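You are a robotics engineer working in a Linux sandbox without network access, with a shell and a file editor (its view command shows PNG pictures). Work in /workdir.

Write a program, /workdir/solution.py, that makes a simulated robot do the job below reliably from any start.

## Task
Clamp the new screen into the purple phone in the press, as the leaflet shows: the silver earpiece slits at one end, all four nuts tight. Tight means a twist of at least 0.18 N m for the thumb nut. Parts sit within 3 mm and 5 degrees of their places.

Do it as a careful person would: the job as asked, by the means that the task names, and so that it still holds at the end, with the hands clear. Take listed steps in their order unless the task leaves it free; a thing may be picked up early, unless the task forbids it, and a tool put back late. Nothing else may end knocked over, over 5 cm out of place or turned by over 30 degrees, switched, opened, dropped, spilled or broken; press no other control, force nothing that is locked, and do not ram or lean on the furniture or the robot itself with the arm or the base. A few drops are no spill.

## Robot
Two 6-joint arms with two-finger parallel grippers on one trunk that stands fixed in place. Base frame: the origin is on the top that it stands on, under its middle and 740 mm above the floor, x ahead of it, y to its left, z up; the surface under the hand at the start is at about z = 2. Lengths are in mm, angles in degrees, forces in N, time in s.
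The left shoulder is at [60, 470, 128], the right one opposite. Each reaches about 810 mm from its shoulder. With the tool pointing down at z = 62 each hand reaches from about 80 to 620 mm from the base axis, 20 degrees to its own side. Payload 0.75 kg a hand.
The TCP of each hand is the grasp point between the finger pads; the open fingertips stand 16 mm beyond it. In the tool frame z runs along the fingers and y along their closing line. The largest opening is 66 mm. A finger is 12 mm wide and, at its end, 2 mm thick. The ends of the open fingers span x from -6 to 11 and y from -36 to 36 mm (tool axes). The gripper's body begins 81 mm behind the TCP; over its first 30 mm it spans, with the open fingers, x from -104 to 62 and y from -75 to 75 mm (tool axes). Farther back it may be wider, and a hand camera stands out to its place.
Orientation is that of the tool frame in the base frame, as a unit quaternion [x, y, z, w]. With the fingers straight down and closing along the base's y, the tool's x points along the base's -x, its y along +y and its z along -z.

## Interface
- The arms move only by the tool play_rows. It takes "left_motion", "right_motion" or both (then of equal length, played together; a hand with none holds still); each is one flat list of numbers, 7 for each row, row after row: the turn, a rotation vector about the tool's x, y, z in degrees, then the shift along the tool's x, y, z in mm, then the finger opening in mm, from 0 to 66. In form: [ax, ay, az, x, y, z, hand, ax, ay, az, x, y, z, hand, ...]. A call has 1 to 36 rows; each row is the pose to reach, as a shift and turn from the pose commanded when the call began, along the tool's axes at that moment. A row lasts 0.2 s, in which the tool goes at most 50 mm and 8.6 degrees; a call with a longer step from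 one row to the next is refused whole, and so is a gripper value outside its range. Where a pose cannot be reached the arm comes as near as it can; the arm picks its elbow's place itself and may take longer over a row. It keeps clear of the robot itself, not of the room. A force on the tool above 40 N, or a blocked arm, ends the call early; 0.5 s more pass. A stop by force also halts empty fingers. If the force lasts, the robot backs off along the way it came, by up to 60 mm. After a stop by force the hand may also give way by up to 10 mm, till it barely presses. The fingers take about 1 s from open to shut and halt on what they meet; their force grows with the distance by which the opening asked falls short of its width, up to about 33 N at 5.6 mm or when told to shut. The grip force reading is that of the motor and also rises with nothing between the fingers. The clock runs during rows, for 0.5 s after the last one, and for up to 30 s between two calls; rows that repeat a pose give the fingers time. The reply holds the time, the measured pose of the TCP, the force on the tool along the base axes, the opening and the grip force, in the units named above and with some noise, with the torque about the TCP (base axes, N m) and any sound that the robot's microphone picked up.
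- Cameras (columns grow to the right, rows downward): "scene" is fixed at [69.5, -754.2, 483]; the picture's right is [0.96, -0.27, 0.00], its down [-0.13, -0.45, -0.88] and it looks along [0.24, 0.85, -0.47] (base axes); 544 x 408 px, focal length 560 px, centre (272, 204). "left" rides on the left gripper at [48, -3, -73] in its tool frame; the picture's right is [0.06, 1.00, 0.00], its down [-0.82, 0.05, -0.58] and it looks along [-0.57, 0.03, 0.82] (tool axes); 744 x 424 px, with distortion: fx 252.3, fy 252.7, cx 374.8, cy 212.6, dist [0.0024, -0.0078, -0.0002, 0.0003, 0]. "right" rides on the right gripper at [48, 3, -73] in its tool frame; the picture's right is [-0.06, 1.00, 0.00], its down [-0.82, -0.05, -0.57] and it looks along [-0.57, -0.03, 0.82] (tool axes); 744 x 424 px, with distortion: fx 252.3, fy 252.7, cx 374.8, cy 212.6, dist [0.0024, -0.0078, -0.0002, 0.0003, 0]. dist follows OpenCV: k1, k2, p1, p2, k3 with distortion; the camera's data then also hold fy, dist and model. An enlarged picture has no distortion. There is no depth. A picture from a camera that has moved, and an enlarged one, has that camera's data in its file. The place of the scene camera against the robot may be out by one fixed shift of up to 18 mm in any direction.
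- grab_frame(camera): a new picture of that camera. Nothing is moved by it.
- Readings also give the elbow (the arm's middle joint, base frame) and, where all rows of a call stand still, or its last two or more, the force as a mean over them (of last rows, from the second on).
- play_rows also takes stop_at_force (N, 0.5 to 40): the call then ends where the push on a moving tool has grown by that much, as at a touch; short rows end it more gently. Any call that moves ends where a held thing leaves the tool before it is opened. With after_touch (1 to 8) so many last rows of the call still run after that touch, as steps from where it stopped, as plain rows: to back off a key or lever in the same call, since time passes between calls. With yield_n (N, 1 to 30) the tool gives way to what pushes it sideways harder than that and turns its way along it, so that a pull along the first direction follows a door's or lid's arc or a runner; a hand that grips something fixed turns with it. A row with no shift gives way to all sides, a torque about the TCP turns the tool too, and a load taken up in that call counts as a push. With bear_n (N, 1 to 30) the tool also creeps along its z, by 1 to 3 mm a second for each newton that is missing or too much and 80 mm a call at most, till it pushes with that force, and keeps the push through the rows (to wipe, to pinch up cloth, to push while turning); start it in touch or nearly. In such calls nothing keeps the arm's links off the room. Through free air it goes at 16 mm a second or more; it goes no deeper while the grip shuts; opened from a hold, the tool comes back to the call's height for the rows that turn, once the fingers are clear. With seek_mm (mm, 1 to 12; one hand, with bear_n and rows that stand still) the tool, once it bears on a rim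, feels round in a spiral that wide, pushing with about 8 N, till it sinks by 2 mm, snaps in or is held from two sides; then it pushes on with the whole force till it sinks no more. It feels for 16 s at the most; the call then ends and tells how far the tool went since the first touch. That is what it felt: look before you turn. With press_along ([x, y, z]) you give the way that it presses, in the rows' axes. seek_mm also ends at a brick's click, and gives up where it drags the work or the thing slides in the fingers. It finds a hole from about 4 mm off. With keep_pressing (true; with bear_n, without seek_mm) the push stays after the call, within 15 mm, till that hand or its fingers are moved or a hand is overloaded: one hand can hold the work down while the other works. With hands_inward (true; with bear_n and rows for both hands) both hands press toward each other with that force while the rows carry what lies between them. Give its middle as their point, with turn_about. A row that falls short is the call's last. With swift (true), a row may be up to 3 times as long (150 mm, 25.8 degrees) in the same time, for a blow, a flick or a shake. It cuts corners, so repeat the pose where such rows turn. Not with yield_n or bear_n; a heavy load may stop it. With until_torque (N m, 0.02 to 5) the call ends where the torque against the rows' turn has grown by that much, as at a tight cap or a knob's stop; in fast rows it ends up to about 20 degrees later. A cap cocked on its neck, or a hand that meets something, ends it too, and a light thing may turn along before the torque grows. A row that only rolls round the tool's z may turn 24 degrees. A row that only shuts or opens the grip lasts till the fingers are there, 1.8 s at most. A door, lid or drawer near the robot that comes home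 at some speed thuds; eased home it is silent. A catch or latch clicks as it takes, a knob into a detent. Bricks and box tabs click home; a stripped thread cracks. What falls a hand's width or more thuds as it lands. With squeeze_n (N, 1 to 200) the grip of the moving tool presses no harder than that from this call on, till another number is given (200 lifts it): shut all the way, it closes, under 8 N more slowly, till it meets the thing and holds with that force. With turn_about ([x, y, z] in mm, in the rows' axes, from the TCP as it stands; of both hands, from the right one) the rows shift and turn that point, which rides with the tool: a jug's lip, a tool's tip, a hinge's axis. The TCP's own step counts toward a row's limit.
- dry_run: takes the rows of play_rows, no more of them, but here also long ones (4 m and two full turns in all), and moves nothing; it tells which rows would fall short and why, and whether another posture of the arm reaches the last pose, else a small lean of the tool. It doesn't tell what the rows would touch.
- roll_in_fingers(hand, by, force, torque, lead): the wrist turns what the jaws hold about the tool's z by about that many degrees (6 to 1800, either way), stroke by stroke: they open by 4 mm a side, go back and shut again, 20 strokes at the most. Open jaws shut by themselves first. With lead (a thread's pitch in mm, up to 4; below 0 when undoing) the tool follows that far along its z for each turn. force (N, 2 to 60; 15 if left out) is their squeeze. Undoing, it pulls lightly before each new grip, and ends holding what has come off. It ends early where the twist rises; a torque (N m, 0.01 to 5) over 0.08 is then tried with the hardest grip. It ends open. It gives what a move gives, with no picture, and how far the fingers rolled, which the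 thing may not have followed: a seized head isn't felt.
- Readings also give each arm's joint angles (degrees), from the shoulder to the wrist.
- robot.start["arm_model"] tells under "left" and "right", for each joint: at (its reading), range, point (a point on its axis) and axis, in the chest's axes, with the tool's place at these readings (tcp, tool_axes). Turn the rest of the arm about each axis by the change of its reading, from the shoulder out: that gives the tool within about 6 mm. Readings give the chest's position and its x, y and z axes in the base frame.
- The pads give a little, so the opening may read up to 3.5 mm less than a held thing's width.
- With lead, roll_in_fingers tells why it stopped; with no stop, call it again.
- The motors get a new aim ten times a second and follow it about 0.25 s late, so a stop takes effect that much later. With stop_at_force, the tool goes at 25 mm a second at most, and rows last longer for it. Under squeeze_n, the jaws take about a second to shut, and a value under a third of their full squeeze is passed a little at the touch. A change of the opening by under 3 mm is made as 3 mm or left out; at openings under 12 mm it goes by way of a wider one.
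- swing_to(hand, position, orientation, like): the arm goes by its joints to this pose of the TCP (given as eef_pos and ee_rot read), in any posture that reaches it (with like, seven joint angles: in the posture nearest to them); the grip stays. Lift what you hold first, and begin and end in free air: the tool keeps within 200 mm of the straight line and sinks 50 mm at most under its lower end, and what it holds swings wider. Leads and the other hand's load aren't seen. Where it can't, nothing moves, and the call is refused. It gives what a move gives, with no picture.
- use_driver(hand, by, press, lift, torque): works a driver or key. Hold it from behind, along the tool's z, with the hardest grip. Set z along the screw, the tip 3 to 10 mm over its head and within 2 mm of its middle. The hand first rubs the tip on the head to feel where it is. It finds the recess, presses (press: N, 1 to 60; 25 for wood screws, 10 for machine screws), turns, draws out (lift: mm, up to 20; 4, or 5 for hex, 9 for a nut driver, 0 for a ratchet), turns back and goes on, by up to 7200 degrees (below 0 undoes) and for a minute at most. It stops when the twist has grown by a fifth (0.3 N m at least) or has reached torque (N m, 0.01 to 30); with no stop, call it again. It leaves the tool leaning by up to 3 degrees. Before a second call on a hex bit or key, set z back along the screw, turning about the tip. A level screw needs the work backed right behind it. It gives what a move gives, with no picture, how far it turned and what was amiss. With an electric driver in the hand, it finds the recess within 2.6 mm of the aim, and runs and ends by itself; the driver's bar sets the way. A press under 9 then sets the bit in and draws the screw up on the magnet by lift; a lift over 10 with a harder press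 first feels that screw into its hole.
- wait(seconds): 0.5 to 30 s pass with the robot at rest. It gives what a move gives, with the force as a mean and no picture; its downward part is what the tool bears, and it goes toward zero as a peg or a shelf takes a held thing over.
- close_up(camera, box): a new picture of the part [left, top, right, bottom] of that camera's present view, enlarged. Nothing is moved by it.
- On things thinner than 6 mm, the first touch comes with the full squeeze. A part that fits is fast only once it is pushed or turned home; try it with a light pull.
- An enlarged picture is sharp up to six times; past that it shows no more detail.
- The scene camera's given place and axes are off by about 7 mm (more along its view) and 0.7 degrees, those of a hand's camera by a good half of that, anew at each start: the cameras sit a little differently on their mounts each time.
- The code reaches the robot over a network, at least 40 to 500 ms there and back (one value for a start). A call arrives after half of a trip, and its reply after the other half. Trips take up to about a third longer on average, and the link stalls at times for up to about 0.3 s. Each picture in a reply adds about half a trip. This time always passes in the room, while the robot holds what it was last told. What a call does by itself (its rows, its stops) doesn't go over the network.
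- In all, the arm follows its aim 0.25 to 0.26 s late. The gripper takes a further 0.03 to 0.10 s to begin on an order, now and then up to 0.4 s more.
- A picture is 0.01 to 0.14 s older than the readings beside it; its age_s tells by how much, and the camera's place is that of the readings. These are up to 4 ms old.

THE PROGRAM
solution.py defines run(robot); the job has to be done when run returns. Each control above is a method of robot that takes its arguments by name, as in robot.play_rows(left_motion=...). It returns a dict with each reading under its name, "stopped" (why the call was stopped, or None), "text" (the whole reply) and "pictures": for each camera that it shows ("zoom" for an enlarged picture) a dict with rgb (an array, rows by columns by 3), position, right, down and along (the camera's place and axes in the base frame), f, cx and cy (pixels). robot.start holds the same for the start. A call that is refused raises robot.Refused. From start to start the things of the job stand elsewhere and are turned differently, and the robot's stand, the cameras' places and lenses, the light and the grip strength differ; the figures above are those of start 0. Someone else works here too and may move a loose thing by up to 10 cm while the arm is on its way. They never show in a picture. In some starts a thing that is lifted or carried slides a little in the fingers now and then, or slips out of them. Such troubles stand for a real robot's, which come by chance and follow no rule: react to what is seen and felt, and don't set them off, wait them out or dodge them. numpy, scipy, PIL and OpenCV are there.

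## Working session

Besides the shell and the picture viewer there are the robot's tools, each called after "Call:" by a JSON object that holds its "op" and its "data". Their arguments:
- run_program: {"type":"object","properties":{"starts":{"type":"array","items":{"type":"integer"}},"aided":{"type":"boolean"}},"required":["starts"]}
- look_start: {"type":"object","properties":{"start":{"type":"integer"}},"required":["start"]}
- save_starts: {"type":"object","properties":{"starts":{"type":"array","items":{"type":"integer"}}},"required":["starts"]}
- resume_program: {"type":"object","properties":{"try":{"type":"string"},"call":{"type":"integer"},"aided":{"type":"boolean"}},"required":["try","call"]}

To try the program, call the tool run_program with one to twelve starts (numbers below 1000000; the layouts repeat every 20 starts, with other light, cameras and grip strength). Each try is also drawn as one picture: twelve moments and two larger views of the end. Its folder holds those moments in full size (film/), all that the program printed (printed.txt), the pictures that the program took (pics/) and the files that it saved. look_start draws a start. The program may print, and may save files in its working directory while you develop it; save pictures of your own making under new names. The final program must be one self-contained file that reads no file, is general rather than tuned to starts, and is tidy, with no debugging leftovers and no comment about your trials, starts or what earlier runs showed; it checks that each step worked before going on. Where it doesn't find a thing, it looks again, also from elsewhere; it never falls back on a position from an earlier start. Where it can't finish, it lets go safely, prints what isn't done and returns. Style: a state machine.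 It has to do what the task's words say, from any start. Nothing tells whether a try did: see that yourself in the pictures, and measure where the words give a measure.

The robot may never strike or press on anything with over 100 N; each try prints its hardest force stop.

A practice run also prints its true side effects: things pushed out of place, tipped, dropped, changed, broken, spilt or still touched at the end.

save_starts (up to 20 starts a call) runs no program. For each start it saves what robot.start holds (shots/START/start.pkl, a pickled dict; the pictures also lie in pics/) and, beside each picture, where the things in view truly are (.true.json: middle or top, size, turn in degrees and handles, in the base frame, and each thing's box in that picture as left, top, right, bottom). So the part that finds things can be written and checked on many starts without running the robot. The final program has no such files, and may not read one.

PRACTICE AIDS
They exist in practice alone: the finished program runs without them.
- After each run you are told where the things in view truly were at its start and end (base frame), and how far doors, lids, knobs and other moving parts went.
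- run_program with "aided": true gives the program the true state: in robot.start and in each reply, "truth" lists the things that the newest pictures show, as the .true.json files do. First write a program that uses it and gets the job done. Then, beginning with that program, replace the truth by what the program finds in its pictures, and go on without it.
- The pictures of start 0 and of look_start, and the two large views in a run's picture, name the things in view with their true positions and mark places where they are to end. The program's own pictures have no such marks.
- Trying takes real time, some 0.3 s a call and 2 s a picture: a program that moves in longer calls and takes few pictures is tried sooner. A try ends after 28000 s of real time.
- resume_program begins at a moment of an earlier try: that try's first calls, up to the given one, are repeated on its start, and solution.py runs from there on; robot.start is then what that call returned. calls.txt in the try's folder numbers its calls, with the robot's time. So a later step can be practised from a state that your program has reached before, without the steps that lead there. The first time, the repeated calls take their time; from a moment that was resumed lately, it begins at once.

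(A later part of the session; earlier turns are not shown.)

```bash
cd /workdir && cat src/f_bench.py src/a_geom.py
```

```text
# ---------------------------------------------------------------------------------------------
# The bench: what stands where, and which poses of the hands are free
# ---------------------------------------------------------------------------------------------

# The work station, from the table top under the middle of the press.
MAT_LOW, MAT_HIGH, MAT_COLOUR = np.array([-89, -310]), np.array([221, 310]), np.array([160, 150, 127])
LEAFLET = np.array([(238, -212, 0), (238, 222, 0), (391, 222, 275), (391, -212, 275)], float)
BOTTLES = (((63, -392), 24, 100), ((7, -452), 20, 70), ((-27, -395), 20, 50))
SIDE_WALL, RISER_TOP = 590.0, 9.0

TRAVEL_HEIGHT = 115.0


def column(centre, radii, heights, lean=0.0):
    """Points on a round column, which may lean toward x by so many mm for each mm of its height."""
    rings = [np.c_[polygon(np.interp(z, heights, radii), 32, centre), np.full(32, z)] + (lean * z, 0, 0)
             for z in np.arange(heights[0], heights[-1] + 1, 10)]
    return np.concatenate(rings)


def hand_boxes(gap):
    """Boxes (low, high) round one half of a hand, in x, distance from the middle and height over the tips."""
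    levels = (0, 5, 10, 16, 24, 34, 46, 70, 97)
    boxes = [((min(-6, -1 - 0.364 * top), gap / 2 - 3, bottom),
              (max(11, 9.2 + 0.183 * top), gap / 2 + 2.5 + 0.474 * top * (1.35 if top > 50 else 1), top))
             for bottom, top in zip(levels, levels[1:])]
    boxes += [((20, 0, 65), (78, 35, 135)), ((-108, 0, 97), (62, 75, 140)), ((-60, 0, 140), (60, 60, 250))]
    return np.array(boxes, float).transpose(1, 0, 2)


def clearance(hand, gap, points):
    """How near the hand comes to the points that are higher than its fingertips."""
    points = points[(points[:, 2] > hand[2, 3] + 1) & (np.abs(points[:, :2] - hand[:2, 3]) < 190).all(1)]
    local = apply(inverse(hand), points) * (1, 1, -1)
    local[:, 1] = np.abs(local[:, 1])
    low, high = hand_boxes(gap)
    outside = np.maximum(low - local[:, None], local[:, None] - high).clip(0)
    return np.sqrt((outside ** 2).sum(2).min(initial=1e4))


class Bench:
    """The press, the parts found so far and the furniture round them."""

    def __init__(self, arms, press):
        self.arms, self.parts, self.risers, self.mishaps = arms, [], [], []
        self.disturbed = False
        self.set_station(press)

    def set_station(self, press):
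        self.press, self.origin = press, press[:3, 3] * (1, 1, 0)

    def nearer_arm(self, spot):
        return min(self.arms, key=lambda arm: np.linalg.norm(arm.shoulder[:2] - spot[:2]))

    def loose(self, kind):
        return [part for part in self.parts if part.kind is kind and part.place is None]

    def open_places(self, kind):
        taken = [part.place for part in self.parts if part.kind is kind]
        return [place for place in range(len(kind.places)) if place not in taken]

    def place_for(self, kind, place):
        """Where a part belongs in the press's frame; the screen follows the phone as that lies."""
        if kind is SCREEN:
            phone = next(part for part in self.parts if part.kind is PHONE)
            return phone.frame @ inverse(PHONE.places[0]) @ kind.places[place]
        return kind.places[place]

    def place_near(self, part):
        """The open place at which a loose part lies more or less, or None."""
        for place in self.open_places(part.kind):
            if part.kind.misplacement(part.frame, self.press @ self.place_for(part.kind, place))[0] < 10:
                return place
        return None

    def missing(self, *kinds):
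        return any(len(self.loose(kind)) < len(self.open_places(kind)) for kind in kinds)

    # Room for the hands

    def obstacles(self, without=None):
        across, up = np.meshgrid(np.linspace(0, 1, 44), np.linspace(0, 1, 30))
        leaflet = LEAFLET[0] + np.outer(across, LEAFLET[1] - LEAFLET[0]) + np.outer(up, LEAFLET[3] - LEAFLET[0])
        points = [leaflet + self.origin, apply(self.press, PRESS.points)]
        points += [column((0, 0), (48, 48), (0, 50)), column((28, 0), (38, 28, 28), (60, 120, 400), lean=-0.5)]
        points += [column(centre, (radius, radius), (0, top)) + self.origin for centre, radius, top in BOTTLES]
        points += [column(arm.shoulder[:2], (110, 110, 78, 78), (0, 15, 80, 200)) for arm in self.arms]
        points += [apply(part.frame_in(self.press), part.kind.shape.points) for part in self.parts if part is not without]
        return np.concatenate(points + self.risers)

    def allows(self, arm, hand):
        """Whether the arm reaches the pose with its elbow clear of the side wall."""
        q = arm.joints_for(hand)
        corner = arm.shoulder + rz(q[0]) @ ry(q[1]) @ (0, 0, UPPER_ARM[2])
        return arm.reaches(hand) and corner[1] + 55 < self.origin[1] + SIDE_WALL

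    def nearest_allowed(self, arm, hand):
        """The pose itself, or else the nearest one on the line to the shoulder that is allowed."""
        outward = unit((hand[:3, 3] - arm.shoulder) * (1, 1, 0))
        for shift in (0, -4, -8, -15, 15, -25, 30, -40, 60, -60, 90, -90, 120, -130):
            if self.allows(arm, flat(*(shift * outward)) @ hand):
                return flat(*(shift * outward)) @ hand
        raise Setback(f'the {arm.name} arm has no way over a place')

    def travel(self, arm, hand, carry=None):
        """Takes the hand up, over everything on the bench, and down to a pose."""
        obstacles = self.obstacles(without=carry and carry.part)
        for height in (TRAVEL_HEIGHT, 160, 220, 290):
            ends = [self.nearest_allowed(arm, raised(end, max(height - end[2, 3], 0))) for end in (arm.hand, hand)]
            first, last = (arm.joints_for(end) for end in ends)
            way = np.linspace(first, last, 3 + int(np.abs(last - first).max() / 6))
            if all(clearance(arm.hand_at(q), WIDEST, obstacles) > 10 for q in way[1:-1]):
                break
        if carry:
            way = self.low_way(carry, way, obstacles, (arm.hand[2, 3], hand[2, 3]))
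        first, last = arm.hand_at(way[0]), arm.hand_at(way[-1])
        arm.follow(arm.straight(arm.hand, first, 25) + list(way[1:]) + arm.straight(last, hand, 25))

    def low_way(self, carry, way, obstacles, end_heights):
        """A way in short steps on which a part is carried no higher than it has to be."""
        arm, stride = carry.arm, 20.0
        load = apply(inverse(carry.grip), carry.part.kind.shape.points * (1, 1, 0))
        tallest = 2 + max(kind.height for kind in LEAFLET_ORDER if self.open_places(kind))
        length = np.linalg.norm(np.diff([arm.hand_at(q)[:3, 3] for q in way], axis=0), axis=1).sum()
        hands = [arm.hand_at(q) for q in np.linspace(way[0], way[-1], max(len(way), 2 + int(length / stride)))]
        heights = []
        for hand in hands:
            underside = apply(hand, load)
            near = cKDTree(underside[:, :2]).query(obstacles[:, :2], distance_upper_bound=30)[0] < 30
            drop = underside[:, 2].min() - obstacles[near, 2].max(initial=tallest) - 10
            while drop > 0 and not (self.allows(arm, raised(hand, -drop))
                                    and clearance(raised(hand, -drop), WIDEST, obstacles) > 10):
                drop -= 10
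            heights.append(hand[2, 3] - max(drop, 0))
        heights[0], heights[-1] = np.maximum((heights[0], heights[-1]), end_heights)
        steps = np.arange(len(hands))
        heights = (np.array(heights) - stride * np.abs(steps[:, None] - steps)).max(1)
        return [arm.joints_for(raised(hand, min(height - hand[2, 3], 0))) for hand, height in zip(hands, heights)]

    def resting_pose(self, arm):
        return hand_down(arm.shoulder + (300, 0, 110), 0)

    def park(self, arm):
        if np.linalg.norm(gap_between(arm.hand, self.resting_pose(arm))[3:]) > 50:
            self.travel(arm, self.resting_pose(arm))

    def take_over(self, arm):
        """Gets the other arm out of this one's way."""
        for other in self.arms:
            if other is not arm:
                self.park(other)

    # Looking

    def solids(self, without=None, margin=0.0):
        """The solids of the parts, which hide other things."""
        return [solid for part in self.parts if part is not without
                for solid in part.kind.shape.solids_at(part.frame_in(self.press), margin)]

    def balance(self, arm, shots):
        """Sets a camera's colours so that the mat looks as it should."""
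        spots = np.array([(x, y, 2) for x in range(MAT_LOW[0] + 9, MAT_HIGH[0], 12)
                          for y in range(MAT_LOW[1] + 9, MAT_HIGH[1], 12) if abs(x) > 80 or abs(y) > 115]) + self.origin
        colours = np.concatenate([shot.colours(shot.pixels(spots))[shot.shows(spots)] for shot in shots])
        arm.gain = arm.gain * MAT_COLOUR / np.median(colours, 0)

    def spots(self, shot, sign):
        """The middles of the patches in a shot that have a part's colour and size."""
        test, height, least, most = sign
        grain, half, middle = 1.5, 280, self.origin + (66, 0, height)
        view, known = shot.from_above(middle, half, grain)
        y, x = (np.indices(known.shape) - half) * grain + middle[1::-1, None, None]
        known &= np.hypot(x - shot.eye[0], y - shot.eye[1]) < 1.3 * shot.eye[2]
        known &= (np.abs(x - middle[0]) < 270) & (y > middle[1] - 385) & (np.hypot(x, y) > 70)
        for arm in self.arms:
            known &= np.hypot(x - arm.shoulder[0], y - arm.shoulder[1]) > 112
        known = known.astype(np.uint8)
        for cover in [LEAFLET + self.origin] + [apply(self.press, PRESS.points[PRESS.group != 'bolt'])] * (test is dark):
            cells = (shot.on_level(shot.pixels(cover), height)[:, :2] - middle[:2]) / grain + half
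            cv2.fillConvexPoly(known, cv2.convexHull(cells.clip(-2e4, 2e4).astype(np.int32)), 0)
        brush = cv2.getStructuringElement(cv2.MORPH_ELLIPSE, (1 + 2 * int(0.2 * np.sqrt(least) / grain),) * 2)
        patches = cv2.morphologyEx(test(view) & known, cv2.MORPH_OPEN, brush)
        _, _, sizes, centres = cv2.connectedComponentsWithStats(patches)
        return [middle + (*(centre - half) * grain, 0) for size, centre in zip(sizes[1:, 4], centres[1:])
                if least < size * grain ** 2 < most]

    def look_over(self, spot, turn=0):
        """Adds the parts that the nearer arm sees from over a spot, looking outward but for the given turn."""
        arm = self.nearer_arm(spot)
        away = spot[:2] - arm.shoulder[:2]
        hand = hand_down((*spot[:2], 230), np.degrees(np.arctan2(away[1], away[0])) + turn) @ flat(x=40)
        self.take_over(arm)
        arm.opening = 14
        self.travel(arm, self.nearest_allowed(arm, hand))
        overview = arm.shoot()
        for kinds in ((BASE_PAD,), (TOP_PAD,), (PHONE,), (SCREEN,), (PLATE,), (STOP, NUT), (SPACER,)):
            for patch in self.spots(overview, kinds[0].sign) if self.missing(*kinds) else ():
                known = [part for part in self.parts if part.kind in kinds or not self.disturbed]
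                if not any(part.covers(patch, self.press, 4) for part in known):
                    self.identify(arm, kinds, patch, 8 + 0.3 * kinds[0].shape.radius)

    def identify(self, arm, kinds, spot, radius):
        """Looks closely round a spot, and adds the part that lies there if it is of one of the kinds.

        Once things have been disturbed, a part may also lie or lean on the press or on another part.
        """
        reach = kinds[0].shape.radius * (1 + 0.2 * self.disturbed) + radius
        shot = arm.shoot(spot + reach * np.array(list(itertools.product((-1, 1), (-1, 1), (0,)))))
        shot.solids = PRESS.solids_at(self.press)
        by_press = (np.abs(apply(inverse(self.press), spot)[:2]) < np.array([65, 100]) + reach).all()
        levels = range(3, 74 if by_press else 14, 10) if self.disturbed else (3,)
        found = []
        for kind, level in itertools.product(kinds, levels):
            middle = shot.on_level(shot.pixels(spot), level + kind.shape.middle[2])[0]
            fit = locate(shot, kind, flat(*(middle - kind.shape.middle)), radius, 180)
            whole = shot.shows(apply(fit.frame, kind.shape.points)).mean() > 0.75
            known = any(part.kind is kind and part.covers(apply(fit.frame, kind.shape.middle), self.press, -3)
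                        for part in self.parts)
            if whole and not known and fit.quality > 0.62 and tilt_of(fit.frame) < 25 and -9 < fit.frame[2, 3] - level < 13:
                found.append((fit.quality, kind, fit.frame))
        if found:
            _, kind, frame = max(found, key=lambda entry: entry[0])
            self.parts.append(Part(kind, frame))
            if kind in (BASE_PAD, SCREEN) and 5 < frame[2, 3] < 14:
                riser = [(x, y, 0) for x in range(-60, 61, 6) for y in range(-24, 25, 6)]
                self.risers.append(apply(flat(*frame[:2, 3], RISER_TOP, yaw_of(frame)), riser))
"""Clamps a new screen into a phone in a screen press, with two arms and their hand cameras.

Lengths are in mm and angles in degrees. A pose is a 4 x 4 matrix. The world frame is the robot's
base frame; a part's frame lies in the middle of its underside (for a corner stop, under its hole).
"""
import copy
import itertools

import cv2
import numpy as np
from scipy.optimize import linear_sum_assignment
from scipy.spatial import cKDTree
from scipy.spatial.transform import Rotation


# ---------------------------------------------------------------------------------------------
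# Geometry
# ---------------------------------------------------------------------------------------------

def rx(angle):
    c, s = np.cos(np.radians(angle)), np.sin(np.radians(angle))
    return np.array([[1, 0, 0], [0, c, -s], [0, s, c]])


def ry(angle):
    c, s = np.cos(np.radians(angle)), np.sin(np.radians(angle))
    return np.array([[c, 0, s], [0, 1, 0], [-s, 0, c]])


def rz(angle):
    c, s = np.cos(np.radians(angle)), np.sin(np.radians(angle))
    return np.array([[c, -s, 0], [s, c, 0], [0, 0, 1]])


def pose(rotation, position):
    result = np.eye(4)
    result[:3, :3], result[:3, 3] = rotation, position
    return result


def flat(x=0.0, y=0.0, z=0.0, yaw=0.0):
    return pose(rz(yaw), (x, y, z))


def inverse(frame):
    return pose(frame[:3, :3].T, -frame[:3, :3].T @ frame[:3, 3])


def apply(frame, points):
    return np.asarray(points) @ frame[:3, :3].T + frame[:3, 3]


def turn_of(vector):
    return cv2.Rodrigues(np.radians(np.asarray(vector, float)))[0]


def vector_of(rotation):
    return Rotation.from_matrix(rotation).as_rotvec(degrees=True)


def nudged(frame, step):
    """The frame turned about its own origin by step[:3] and shifted by step[3:], in outer axes."""
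    return pose(turn_of(step[:3]) @ frame[:3, :3], frame[:3, 3] + step[3:])


def gap_between(frame, other):
    """The step that `nudged` needs to take `other` to `frame`."""
    return np.r_[vector_of(frame[:3, :3] @ other[:3, :3].T), frame[:3, 3] - other[:3, 3]]


def raised(frame, height):
    return flat(z=height) @ frame


def yaw_of(frame):
    return np.degrees(np.arctan2(frame[1, 0] - frame[0, 1], frame[0, 0] + frame[1, 1]))


def tilt_of(frame):
    return np.degrees(np.arccos(np.clip(frame[2, 2], -1, 1)))


def levelled(frame):
    return flat(*frame[:3, 3], yaw_of(frame))


def wrapped(angle, period=360.0):
    return (angle + period / 2) % period - period / 2


def unit(vectors):
    return vectors / (np.linalg.norm(vectors, axis=-1, keepdims=True) + 1e-12)


def hand_down(position, yaw, lean=0.0):
    """Tool pose with the fingers down and the camera looking toward yaw; lean tips the fingers that way."""
    return pose(rz(yaw) @ ry(180 - lean), position)
```

```bash
cd /workdir && grep -n "STATE\|PRINT" runs/029_start34/notes.txt | sed -n '/\[18[0-9] /,$p' | head -20; echo; grep "STATE\|PRINT\|SEATED" runs/029_start32/notes.txt | awk -F'[][ ]' '$2>270 && $2<345' | head -40
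```

```text
224:[181 298] STATE choose
225:[181 298] STATE approach base pad left place 0 cost 4.9 lean 4 hand yaw -91
231:[186 308] STATE grasp
235:[189 312] STATE bring
237:[190 315] PRINT Setback in bring: the left arm was stopped: stopped in row 6 (left hand): the held thing left the tool; the commanded pose is now the measured one
238:[190 315] STATE recover
242:[194 320] STATE seek
243:[194 320] PRINT The base pad is not where it should be.
253:[197 324] STATE choose
254:[197 324] STATE finish
256:[198 329] PRINT Not done: 1 x base pad to place, 1 x phone to place, 1 x screen to place, 1 x top pad to place, 1 x pressure plate to place, 4 x spacer to place, 4 x thumb nut to place, 4 x thumb nut to tighten.

[278 417] STATE insert
[280 419] STATE align
[287 424] STATE insert
[289 427] STATE align
[293 431] PRINT Setback in align: the right arm was stopped: stopped in row 4 (right hand): the held thing left the tool; the commanded pose is now the measured one
[293 431] STATE recover
[297 435] STATE seek
[297 435] PRINT The screen is not where it should be.
[301 445] STATE choose
[301 445] STATE approach screen left place 0 cost 5.2 lean 0 hand yaw -90
[303 453] STATE inspect
[308 456]   SEATED False
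[308 456] PRINT The screen does not sit well.
[308 456] STATE choose
[308 456] STATE approach screen left place 0 cost 5.2 lean 0 hand yaw -90
[316 466] STATE grasp
[319 470] PRINT Setback in grasp: the left arm was stopped: stopped in row 1 (left hand): the held thing left the tool; the commanded pose is now the measured one
[319 470] STATE recover
[322 473] STATE choose
[322 473] STATE approach screen right place 0 cost 5.2 lean 0 hand yaw 90
[325 483] STATE inspect
[330 486]   SEATED False
[330 486] PRINT The screen does not sit well.
[330 486] STATE choose
[330 486] STATE approach screen right place 0 cost 5.2 lean 0 hand yaw 90
[338 496] STATE grasp
[342 500] PRINT Setback in grasp: the right arm was stopped: stopped in row 3 (right hand): the held thing left the tool; the commanded pose is now the measured one
[342 500] STATE recover
```

```bash
cd /workdir && python3 build.py resume 029_start34 197 choose resume 029_start32 301 choose set "STOP_AT = lambda job,name: name=='choose' and (Dev.calls>420 or (Dev.calls<290 and not job.bench.open_places(BASE_PAD)) or not job.bench.open_places(SCREEN))"
```

```text
/workdir/runs/029_start34 (197, 'choose')
/workdir/runs/029_start32 (301, 'choose')
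1874 lines
```

Call:
{"op": "resume_program", "data": {"try": "029_start34", "call": 197}}

```text
start 34: the program ran to its end; ended at 390 s after 44 calls; force stops 0; side effects: none; picture: runs/030_start34/film.png
truly, at the start (base frame, mm): corner stop middle [285.0, 324.0, 8.0], turned -121.0 degrees; corner stop middle [174.0, 365.0, 8.0], turned 67.0 degrees; corner stop middle [184.0, 286.0, 8.0], turned 6.0 degrees; corner stop middle [237.0, 364.0, 8.0], turned -87.0 degrees; base pad middle [370.0, 202.0, 12.0], turned -90.0 degrees; glued phone body middle [356.0, 364.0, 6.0], turned -86.0 degrees; new screen middle [370.0, 58.0, 10.0], turned -90.0 degrees; top pad middle [424.0, -173.0, 6.0], turned -129.0 degrees; pressure plate middle [230.0, -144.0, 20.0], turned -1.0 degrees; nylon spacer middle [446.0, 273.0, 7.0], turned 78.0 degrees; nylon spacer middle [285.0, 394.0, 7.0], turned -109.0 degrees; nylon spacer middle [455.0, 185.0, 7.0], turned -135.0 degrees; nylon spacer middle [427.0, 349.0, 7.0], turned 61.0 degrees; thumb nut middle [449.0, 111.0, 9.0], turned -74.0 degrees; thumb nut middle [441.0, 58.0, 9.0], turned -96.0 degrees; thumb nut middle [457.0, 6.0, 9.0], turned -155.0 degrees
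truly, at the end (base frame, mm): corner stop middle [219.0, 65.0, 24.0], turned -179.0 degrees; corner stop middle [281.0, 65.0, 24.0], turned -90.0 degrees; corner stop middle [281.0, 194.0, 24.0], turned 0.0 degrees; corner stop middle [219.0, 194.0, 24.0], turned 90.0 degrees; base pad middle [250.0, 130.0, 21.0], turned -90.0 degrees; glued phone body middle [356.0, 364.0, 6.0], turned -86.0 degrees; new screen middle [371.0, 54.0, 10.0], turned -88.0 degrees; top pad middle [424.0, -173.0, 6.0], turned -129.0 degrees; pressure plate middle [230.0, -144.0, 20.0], turned -1.0 degrees; nylon spacer middle [446.0, 273.0, 7.0], turned 78.0 degrees; nylon spacer middle [285.0, 394.0, 7.0], turned -109.0 degrees; nylon spacer middle [455.0, 185.0, 7.0], turned -135.0 degrees; nylon spacer middle [427.0, 349.0, 7.0], turned 61.0 degrees; thumb nut middle [449.0, 111.0, 9.0], turned -74.0 degrees; thumb nut middle [441.0, 58.0, 9.0], turned -96.0 degrees; thumb nut middle [457.0, 6.0, 9.0], turned -155.0 degrees
calls 241 sim 390 real 84 cpu 4
```

```bash
cd /workdir && cut -c1-200 runs/030_start34/notes.txt | head -70
```

```text
[197 0] STATE choose
[197 0] STATE approach base pad left place None cost 26.6 lean 0 shift [25.  43.3] at [ 2.97 -2.97]
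[198 331]   move l 19 to [353.6 172.9  52.2] dq [ -0.2  11.3  20.6   9.7 -38.6  79. ] miss [-0.23 -0.43 -0.16  1.56 -0.9   0.85] F [0.7, -1.0, 0.4] w 65.9
[199 331]   locate base pad q1.00 n112 [356.26 177.44   8.94] gap [-0.14 -2.97  0.06  0.62  0.61 -0.6 ] tilt 13.0
[199 331] STATE drag
[200 334]   move l 9 to [353.2 172.6  26.2] dq [-1.1  1.7  4.1  3.9 -6.8 -4.6] miss [-0.2  -0.15 -0.34  0.71 -1.87  1.72] F [1.7, -2.2, -1.4] w 65.9
[201 335]   fingers (0,) {} w 54.0 grip 0.1
[203 338]   hover 2 miss [-0.1   0.11 -0.14 -0.69 -0.02  0.88] trim [ 0.02 -0.08 -0.14 -0.16  0.02 -0.01] F [1.4, 0.1, 2.7]
[204 340]   sink z 10.5 miss [-0.1   0.09 -0.22 -0.56 -0.61  2.37] F [-2.4, 2.9, 10.5] w 0.0
[205 341]   sink z 9.0 miss [-0.05  0.03 -0.28 -0.56 -0.7   3.97] F [-3.7, 2.9, 11.2] w 0.0
[206 345]   sink z 9.0 miss [ -1.67  -1.27  -1.4   -4.48 -18.34   5.27] F [-0.9, -7.7, 8.9] w 0.0
[207 346]   sink z 9.0 miss [ -1.45  -1.49  -1.35  -2.09 -17.06   5.28] F [2.1, -10.1, 6.9] w 0.0
[208 347]   sink z 9.0 miss [ -1.49  -1.56  -1.44   0.32 -15.29   5.3 ] F [4.6, -9.5, 7.2] w 0.0
[209 348]   sink z 9.0 miss [ -1.46  -1.54  -1.12   2.73 -12.89   5.28] F [3.1, -6.4, 6.6] w 0.0
[210 349]   sink z 9.0 miss [-1.51 -1.63 -0.56  4.94 -9.97  5.47] F [6.9, -7.7, 6.6] w 0.0
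[211 350]   sink z 9.0 miss [-1.27 -1.59 -0.23  6.7  -6.09  5.4 ] F [6.8, -4.8, 4.8] w 0.0
[212 352]   move l 4 to [377.9 220.8  29.3] dq [-0.  -1.7 -1.  -0.7  2.6  0.9] miss [-0.19 -0.01  0.17 -0.79 -0.11 -0.05] F [-1.9, 0.8, 0.0] w 0.0
[213 354]   fingers (67,) {} w 65.7 grip 0.0
[213 354] STATE inspect
[214 356]   move l 6 to [379.2 219.9  78. ] dq [-0.  -4.7 -4.1 -1.7  8.5  2.5] miss [-0.2  -0.31 -0.19  0.54 -0.57  0.99] F [-0.1, 0.3, -0.2] w 65.7
[215 357]   move l 2 to [389.9 228.5  81.6] dq [ 2.4 -0.1 -0.3 -0.7  0.   2.8] miss [-0.34 -0.19 -0.06  0.54 -2.27  1.26] F [0.2, -0.7, 0.9] w 65.7
[216 357]   locate base pad q1.00 n114 [380.54 224.76   9.14] gap [-0.39 12.46  3.47 -0.72  4.01  0.2 ] tilt 0.5
[216 357] STATE choose
[216 357] STATE approach base pad left place 0 cost 4.8 lean 4 shift None at [2.99 0.  ]
[217 362]   move l 13 to [381.7 220.2  48.8] dq [  4.4   8.4  -6.4 -14.    8.3 -36.9] miss [-0.05  0.05  0.03  0.89 -1.62  0.2 ] F [1.3, -1.4, 0.0] w 65.7
[218 362]   locate base pad q1.00 n97 [380.78 225.08   8.95] gap [ 0.06  0.53 -0.24  0.24  0.32 -0.19] tilt 0.1
[219 363]   move l 2 to [379.5 222.5  20.6] dq [ 0.1  2.2  2.5 -0.1 -4.6  0.7] miss [ 0.53  0.44 -0.27 -1.49  0.42 -1.9 ] F [-0.2, 0.8, -1.9] w 65.7
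[220 363]   locate base pad q1.00 n98 [380.25 225.65   9.37] gap [ 0.16  0.2  -0.07 -0.53  0.57  0.42] tilt 0.3
[222 367]   hover 2 miss [-0.1  -0.11 -0.15  0.66 -0.21  0.62] trim [ 0.11 -0.12  0.05 -0.05  0.05 -0.08] F [0.6, -1.0, 2.3]
[222 367] STATE grasp
[223 368]   sink z 11.2 miss [-0.13 -0.22 -0.1  -0.04  0.52  0.02] F [0.6, -0.8, 2.6] w 65.7
[224 369]   fingers (0,) {'squeeze_n': 14} w 58.3 grip 12.3
[225 371]   move l 4 to [380.  223.8  30.6] dq [-0.  -2.  -1.4  0.1  3.4 -0.2] miss [ 0.17  0.04  0.26 -0.18  0.51  0.32] F [0.9, -0.9, -2.8] w 58.3
[225 371] STATE bring
[226 374]   move l 11 to [256.5 124.9  44.8] dq [-23.2  -2.8   1.3   0.7   0.7 -18.3] miss [ 0.1  -0.02 -0.29  0.46 -0.    0.93] F [1.4, -1.1, -1.5] w 58.3
[226 374] STATE align
[227 374]   locate base pad q1.00 n87 [256.5  126.85  43.94] gap [-0.12 -0.02  0.25 -0.05 -1.09  0.01] tilt 0.0
[228 374]   press q0.96 n67 [-0.07  0.1  -0.06  0.81  0.08  0.03] sd [0.06 0.09 0.1 ]
[230 378]   hover 2 miss [-0.11  0.27 -0.09 -1.04 -0.   -0.18] trim [ 0.07  0.08 -0.12 -0.05 -0.07 -0.19] F [1.4, -1.4, 2.8]
[231 378]   locate base pad q1.00 n88 [255.87 127.9   31.33] gap [ 0.   -0.    0.01  0.02 -0.11 -0.02] tilt 0.4
[232 378]   press q0.96 n78 [-0.04  0.07  0.05 -0.27 -0.05  0.22] sd [0.06 0.07 0.07]
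[234 382]   hover 2 miss [-0.14 -0.27 -0.15  0.02 -0.13 -0.68] trim [ 0.18 -0.19 -0.05 -0.1   0.12 -0.08] F [0.5, -1.3, 2.1]
[234 382] STATE insert
[235 384]   sink z 25.1 miss [-0.13 -0.08  0.2  -0.31 -0.42  0.21] F [0.0, -0.1, 2.2] w 58.3
[236 385]   sink z 17.6 miss [-0.07  0.01  0.09 -0.34 -0.3   1.68] F [-0.4, -1.9, 4.2] w 58.3
[236 385]   MIS insert base pad [0.46 0.18 0.07 0.09] [-0.35 -0.3   0.18]
[236 385] STATE release
[237 386]   fingers (67,) {} w 66.0 grip 0.0
[237 386] STATE inspect
[238 389]   move l 8 to [255.1 127.9  76.2] dq [ 0.  -5.3 -5.   0.3 10.2 -0.5] miss [-0.01 -0.12  0.02 -0.67  1.34 -0.82] F [-2.0, 1.9, -0.9] w 66.0
[239 390]   move l 1 to [256.2 143.1  75. ] dq [ 1.2 -2.1  3.1 -0.1 -0.9  1.3] miss [-0.13 -0.08 -0.01  0.82  0.19 -0.13] F [1.0, -2.3, -0.3] w 66.0
[240 390]   locate base pad q0.97 n116 [256.32 127.49  18.26] gap [-0.1  -0.31  0.06  0.59 -1.    0.38] tilt 0.1
[241 390]   press q0.96 n124 [-0.03  0.03 -0.08  0.1  -0.04  0.14] sd [0.08 0.12 0.13]
[241 390]   MIS inspect base pad [0.6  0.12 0.12 0.08] [-0.4  -0.45  0.12]
[241 390] STATE choose
```

Call:
{"op": "resume_program", "data": {"try": "029_start32", "call": 301}}

```text
start 32: the program ran to its end; ended at 470 s after 24 calls; force stops 0; side effects: none; picture: runs/031_start32/film.png
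truly, at the start (base frame, mm): corner stop middle [123.0, 315.0, 8.0], turned 109.0 degrees; corner stop middle [130.0, 179.0, 8.0], turned 83.0 degrees; corner stop middle [379.0, 231.0, 8.0], turned -35.0 degrees; corner stop middle [181.0, 242.0, 8.0], turned 168.0 degrees; base pad middle [322.0, 107.0, 12.0], turned -91.0 degrees; glued phone body middle [305.0, 252.0, 6.0], turned -90.0 degrees; new screen middle [320.0, -42.0, 10.0], turned -90.0 degrees; top pad middle [239.0, -188.0, 6.0], turned -99.0 degrees; pressure plate middle [122.0, -229.0, 20.0], turned 4.0 degrees; nylon spacer middle [431.0, 308.0, 6.0], turned 88.0 degrees; nylon spacer middle [198.0, 168.0, 7.0], turned -73.0 degrees; nylon spacer middle [178.0, 303.0, 7.0], turned -153.0 degrees; nylon spacer middle [381.0, 139.0, 7.0], turned 2.0 degrees; thumb nut middle [400.0, 6.0, 9.0], turned -100.0 degrees; thumb nut middle [379.0, -60.0, 9.0], turned -98.0 degrees; thumb nut middle [393.0, -125.0, 9.0], turned -104.0 degrees
truly, at the end (base frame, mm): corner stop middle [168.0, -34.0, 24.0], turned -176.0 degrees; corner stop middle [168.0, 95.0, 24.0], turned 91.0 degrees; corner stop middle [231.0, 95.0, 24.0], turned -1.0 degrees; corner stop middle [231.0, -35.0, 24.0], turned -89.0 degrees; base pad middle [200.0, 31.0, 21.0], turned -90.0 degrees; glued phone body middle [199.0, 31.0, 27.0], turned -90.0 degrees; new screen middle [198.0, 32.0, 30.0], turned -90.0 degrees; top pad middle [239.0, -188.0, 6.0], turned -99.0 degrees; pressure plate middle [122.0, -229.0, 20.0], turned 4.0 degrees; nylon spacer middle [198.0, 168.0, 7.0], turned -73.0 degrees; nylon spacer middle [178.0, 303.0, 7.0], turned -153.0 degrees; nylon spacer middle [381.0, 139.0, 7.0], turned 2.0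 degrees; thumb nut middle [400.0, 6.0, 9.0], turned -100.0 degrees; thumb nut middle [379.0, -60.0, 9.0], turned -98.0 degrees; thumb nut middle [393.0, -125.0, 9.0], turned -104.0 degrees; thumb nut middle [428.0, -229.0, 8.0], turned -163.0 degrees
[308] The screen does not sit well.
calls 325 sim 470 real 41 cpu 2
```

```bash
cd /workdir && cut -c1-200 runs/031_start32/notes.txt | head -70; ls runs/031_start32/pics | tail -5
```

```text
[301 0] STATE choose
[301 0] STATE approach screen left place 0 cost 5.2 lean 0 shift None at [3. 0.]
[302 448]   move l 7 to [199.  27.  73.] dq [ -0.6  12.6  12.4   0.1 -24.8  16. ] miss [-0.23 -0.12  0.04 -1.01  1.27  4.02] F [-0.9, 4.4, -1.2] w 66.0
[303 448]   locate screen q0.72 n98 [198.72  29.62  31.61] gap [ 2.23  0.36 -1.03 -1.23  0.86  1.25] tilt 1.0
[303 448] STATE inspect
[304 449]   move l 1 to [198.7  27.6  78.5] dq [ 0.  -0.2 -0.4  0.   0.7  0. ] miss [-0.38 -0.12 -0.01 -0.31  0.62  1.55] F [-0.4, -0.1, 0.5] w 66.0
[305 450]   move l 1 to [197.7  42.   78.3] dq [ 0.5 -2.7  4.3 -0.  -1.6  0.6] miss [-0.19 -0.07 -0.09 -0.71 -0.66 -0.09] F [1.0, -2.8, 0.0] w 66.0
[306 450]   locate screen q0.75 n105 [198.56  30.35  31.9 ] gap [-0.36 -0.08  0.05 -0.15  0.73  0.29] tilt 0.7
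[307 450]   press q0.95 n123 [-0.05  0.07 -0.01 -0.56  0.59  0.16] sd [0.08 0.11 0.14]
[307 450]   MIS inspect screen [2.2  3.24 0.72 0.11] [-0.01 -2.2   3.24]
[308 450]   SEATED (False, array([-3.15,  7.07]))
[308 450] PRINT The screen does not sit well.
[308 450] STATE drag
[309 454]   move l 14 to [200.1  28.5  48.8] dq [ -0.1   5.5  -2.5  -0.2  -2.  -44.1] miss [-0.15  0.17 -0.52 -1.41  1.1   1.94] F [-1.5, 5.1, -0.5] w 66.0
[310 456]   fingers (0,) {} w 27.5 grip 0.1
[312 459]   hover 2 miss [ 0.21 -0.3  -0.33 -0.09  1.33 -0.8 ] trim [ 0.12  0.1  -0.07  0.13  0.12 -0.15] F [-0.7, -0.2, 2.0]
[313 460]   sink z 32.9 miss [ 0.09 -0.24 -0.29  0.01  0.45  0.08] F [0.9, -0.4, 2.7] w 0.0
[314 461]   sink z 31.4 miss [ 0.09 -0.24 -0.29  0.01  0.46  1.08] F [-0.1, -1.9, 4.8] w 0.0
[315 461]   sink z 29.9 miss [-0.01 -0.27 -0.29  0.32  0.03  2.67] F [0.3, -0.9, 7.5] w 0.0
[316 462]   sink z 29.9 miss [-0.48 -0.43 -0.29  2.17 -3.37  1.17] F [3.8, -8.5, 7.0] w 0.0
[317 463]   sink z 29.9 miss [-0.86 -0.56 -0.29  3.45 -5.29  1.35] F [3.7, -10.1, 6.1] w 0.0
[318 464]   sink z 29.9 miss [-0.86 -0.55 -0.19  4.1  -4.91  1.37] F [4.8, -11.1, 6.1] w 0.0
[319 466]   move l 4 to [198.8  34.   44.9] dq [ 0.  -1.2 -1.2  0.   2.4  0. ] miss [-0.25  0.12  0.07 -0.6  -0.83 -1.34] F [2.4, -4.8, 0.1] w 0.0
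[320 467]   fingers (64.5,) {} w 43.3 grip 1.7
[320 467] STATE inspect
[321 469]   move l 5 to [198.   34.6  75.3] dq [ 0.  -2.1 -3.1  0.   5.2 -0. ] miss [-0.1  -0.01 -0.06 -0.14  0.92 -1.73] F [-0.3, 0.4, -1.4] w 64.0
[322 470]   move l 2 to [187.   44.9  74.4] dq [-0.9 -2.4  3.8  0.  -1.4 -0.9] miss [-0.09 -0.01 -0.08 -0.37 -0.31 -0.56] F [0.3, -1.5, -0.3] w 64.0
[323 470]   locate screen q0.92 n116 [197.38  34.22  29.36] gap [-0.03 -2.54  0.03  1.96 -3.19 -2.54] tilt 2.0
[324 470]   press q0.95 n108 [-0.13  0.03 -0.06 -0.45 -0.29  0.09] sd [0.08 0.09 0.17]
[324 470]   MIS inspect screen [2.08 0.77 2.04 0.01] [-0.72  1.96  0.77]
[325 470]   SEATED (np.True_, array([ 2.08, -1.91]))
[325 470] STATE choose
362_zoom.png
363_left.json
363_left.png
364_zoom.json
364_zoom.png
```

View /workdir/runs/031_start32/pics/364_zoom.png

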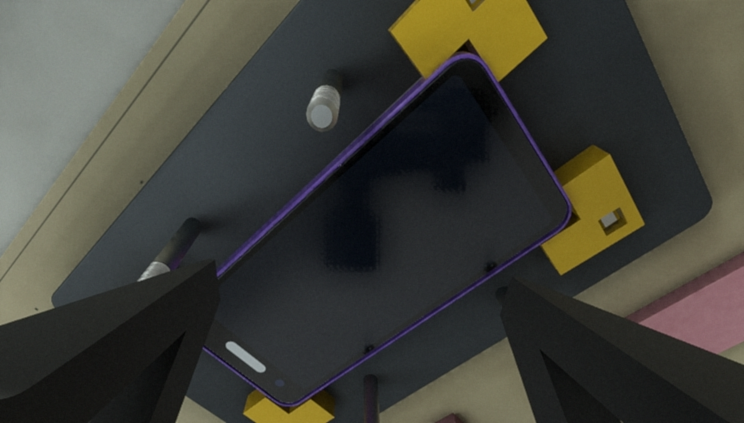

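```bash
cd /workdir && python3 build.py && rm -rf src_bak_032 && cp -r src src_bak_032
```

```text
1871 lines
```

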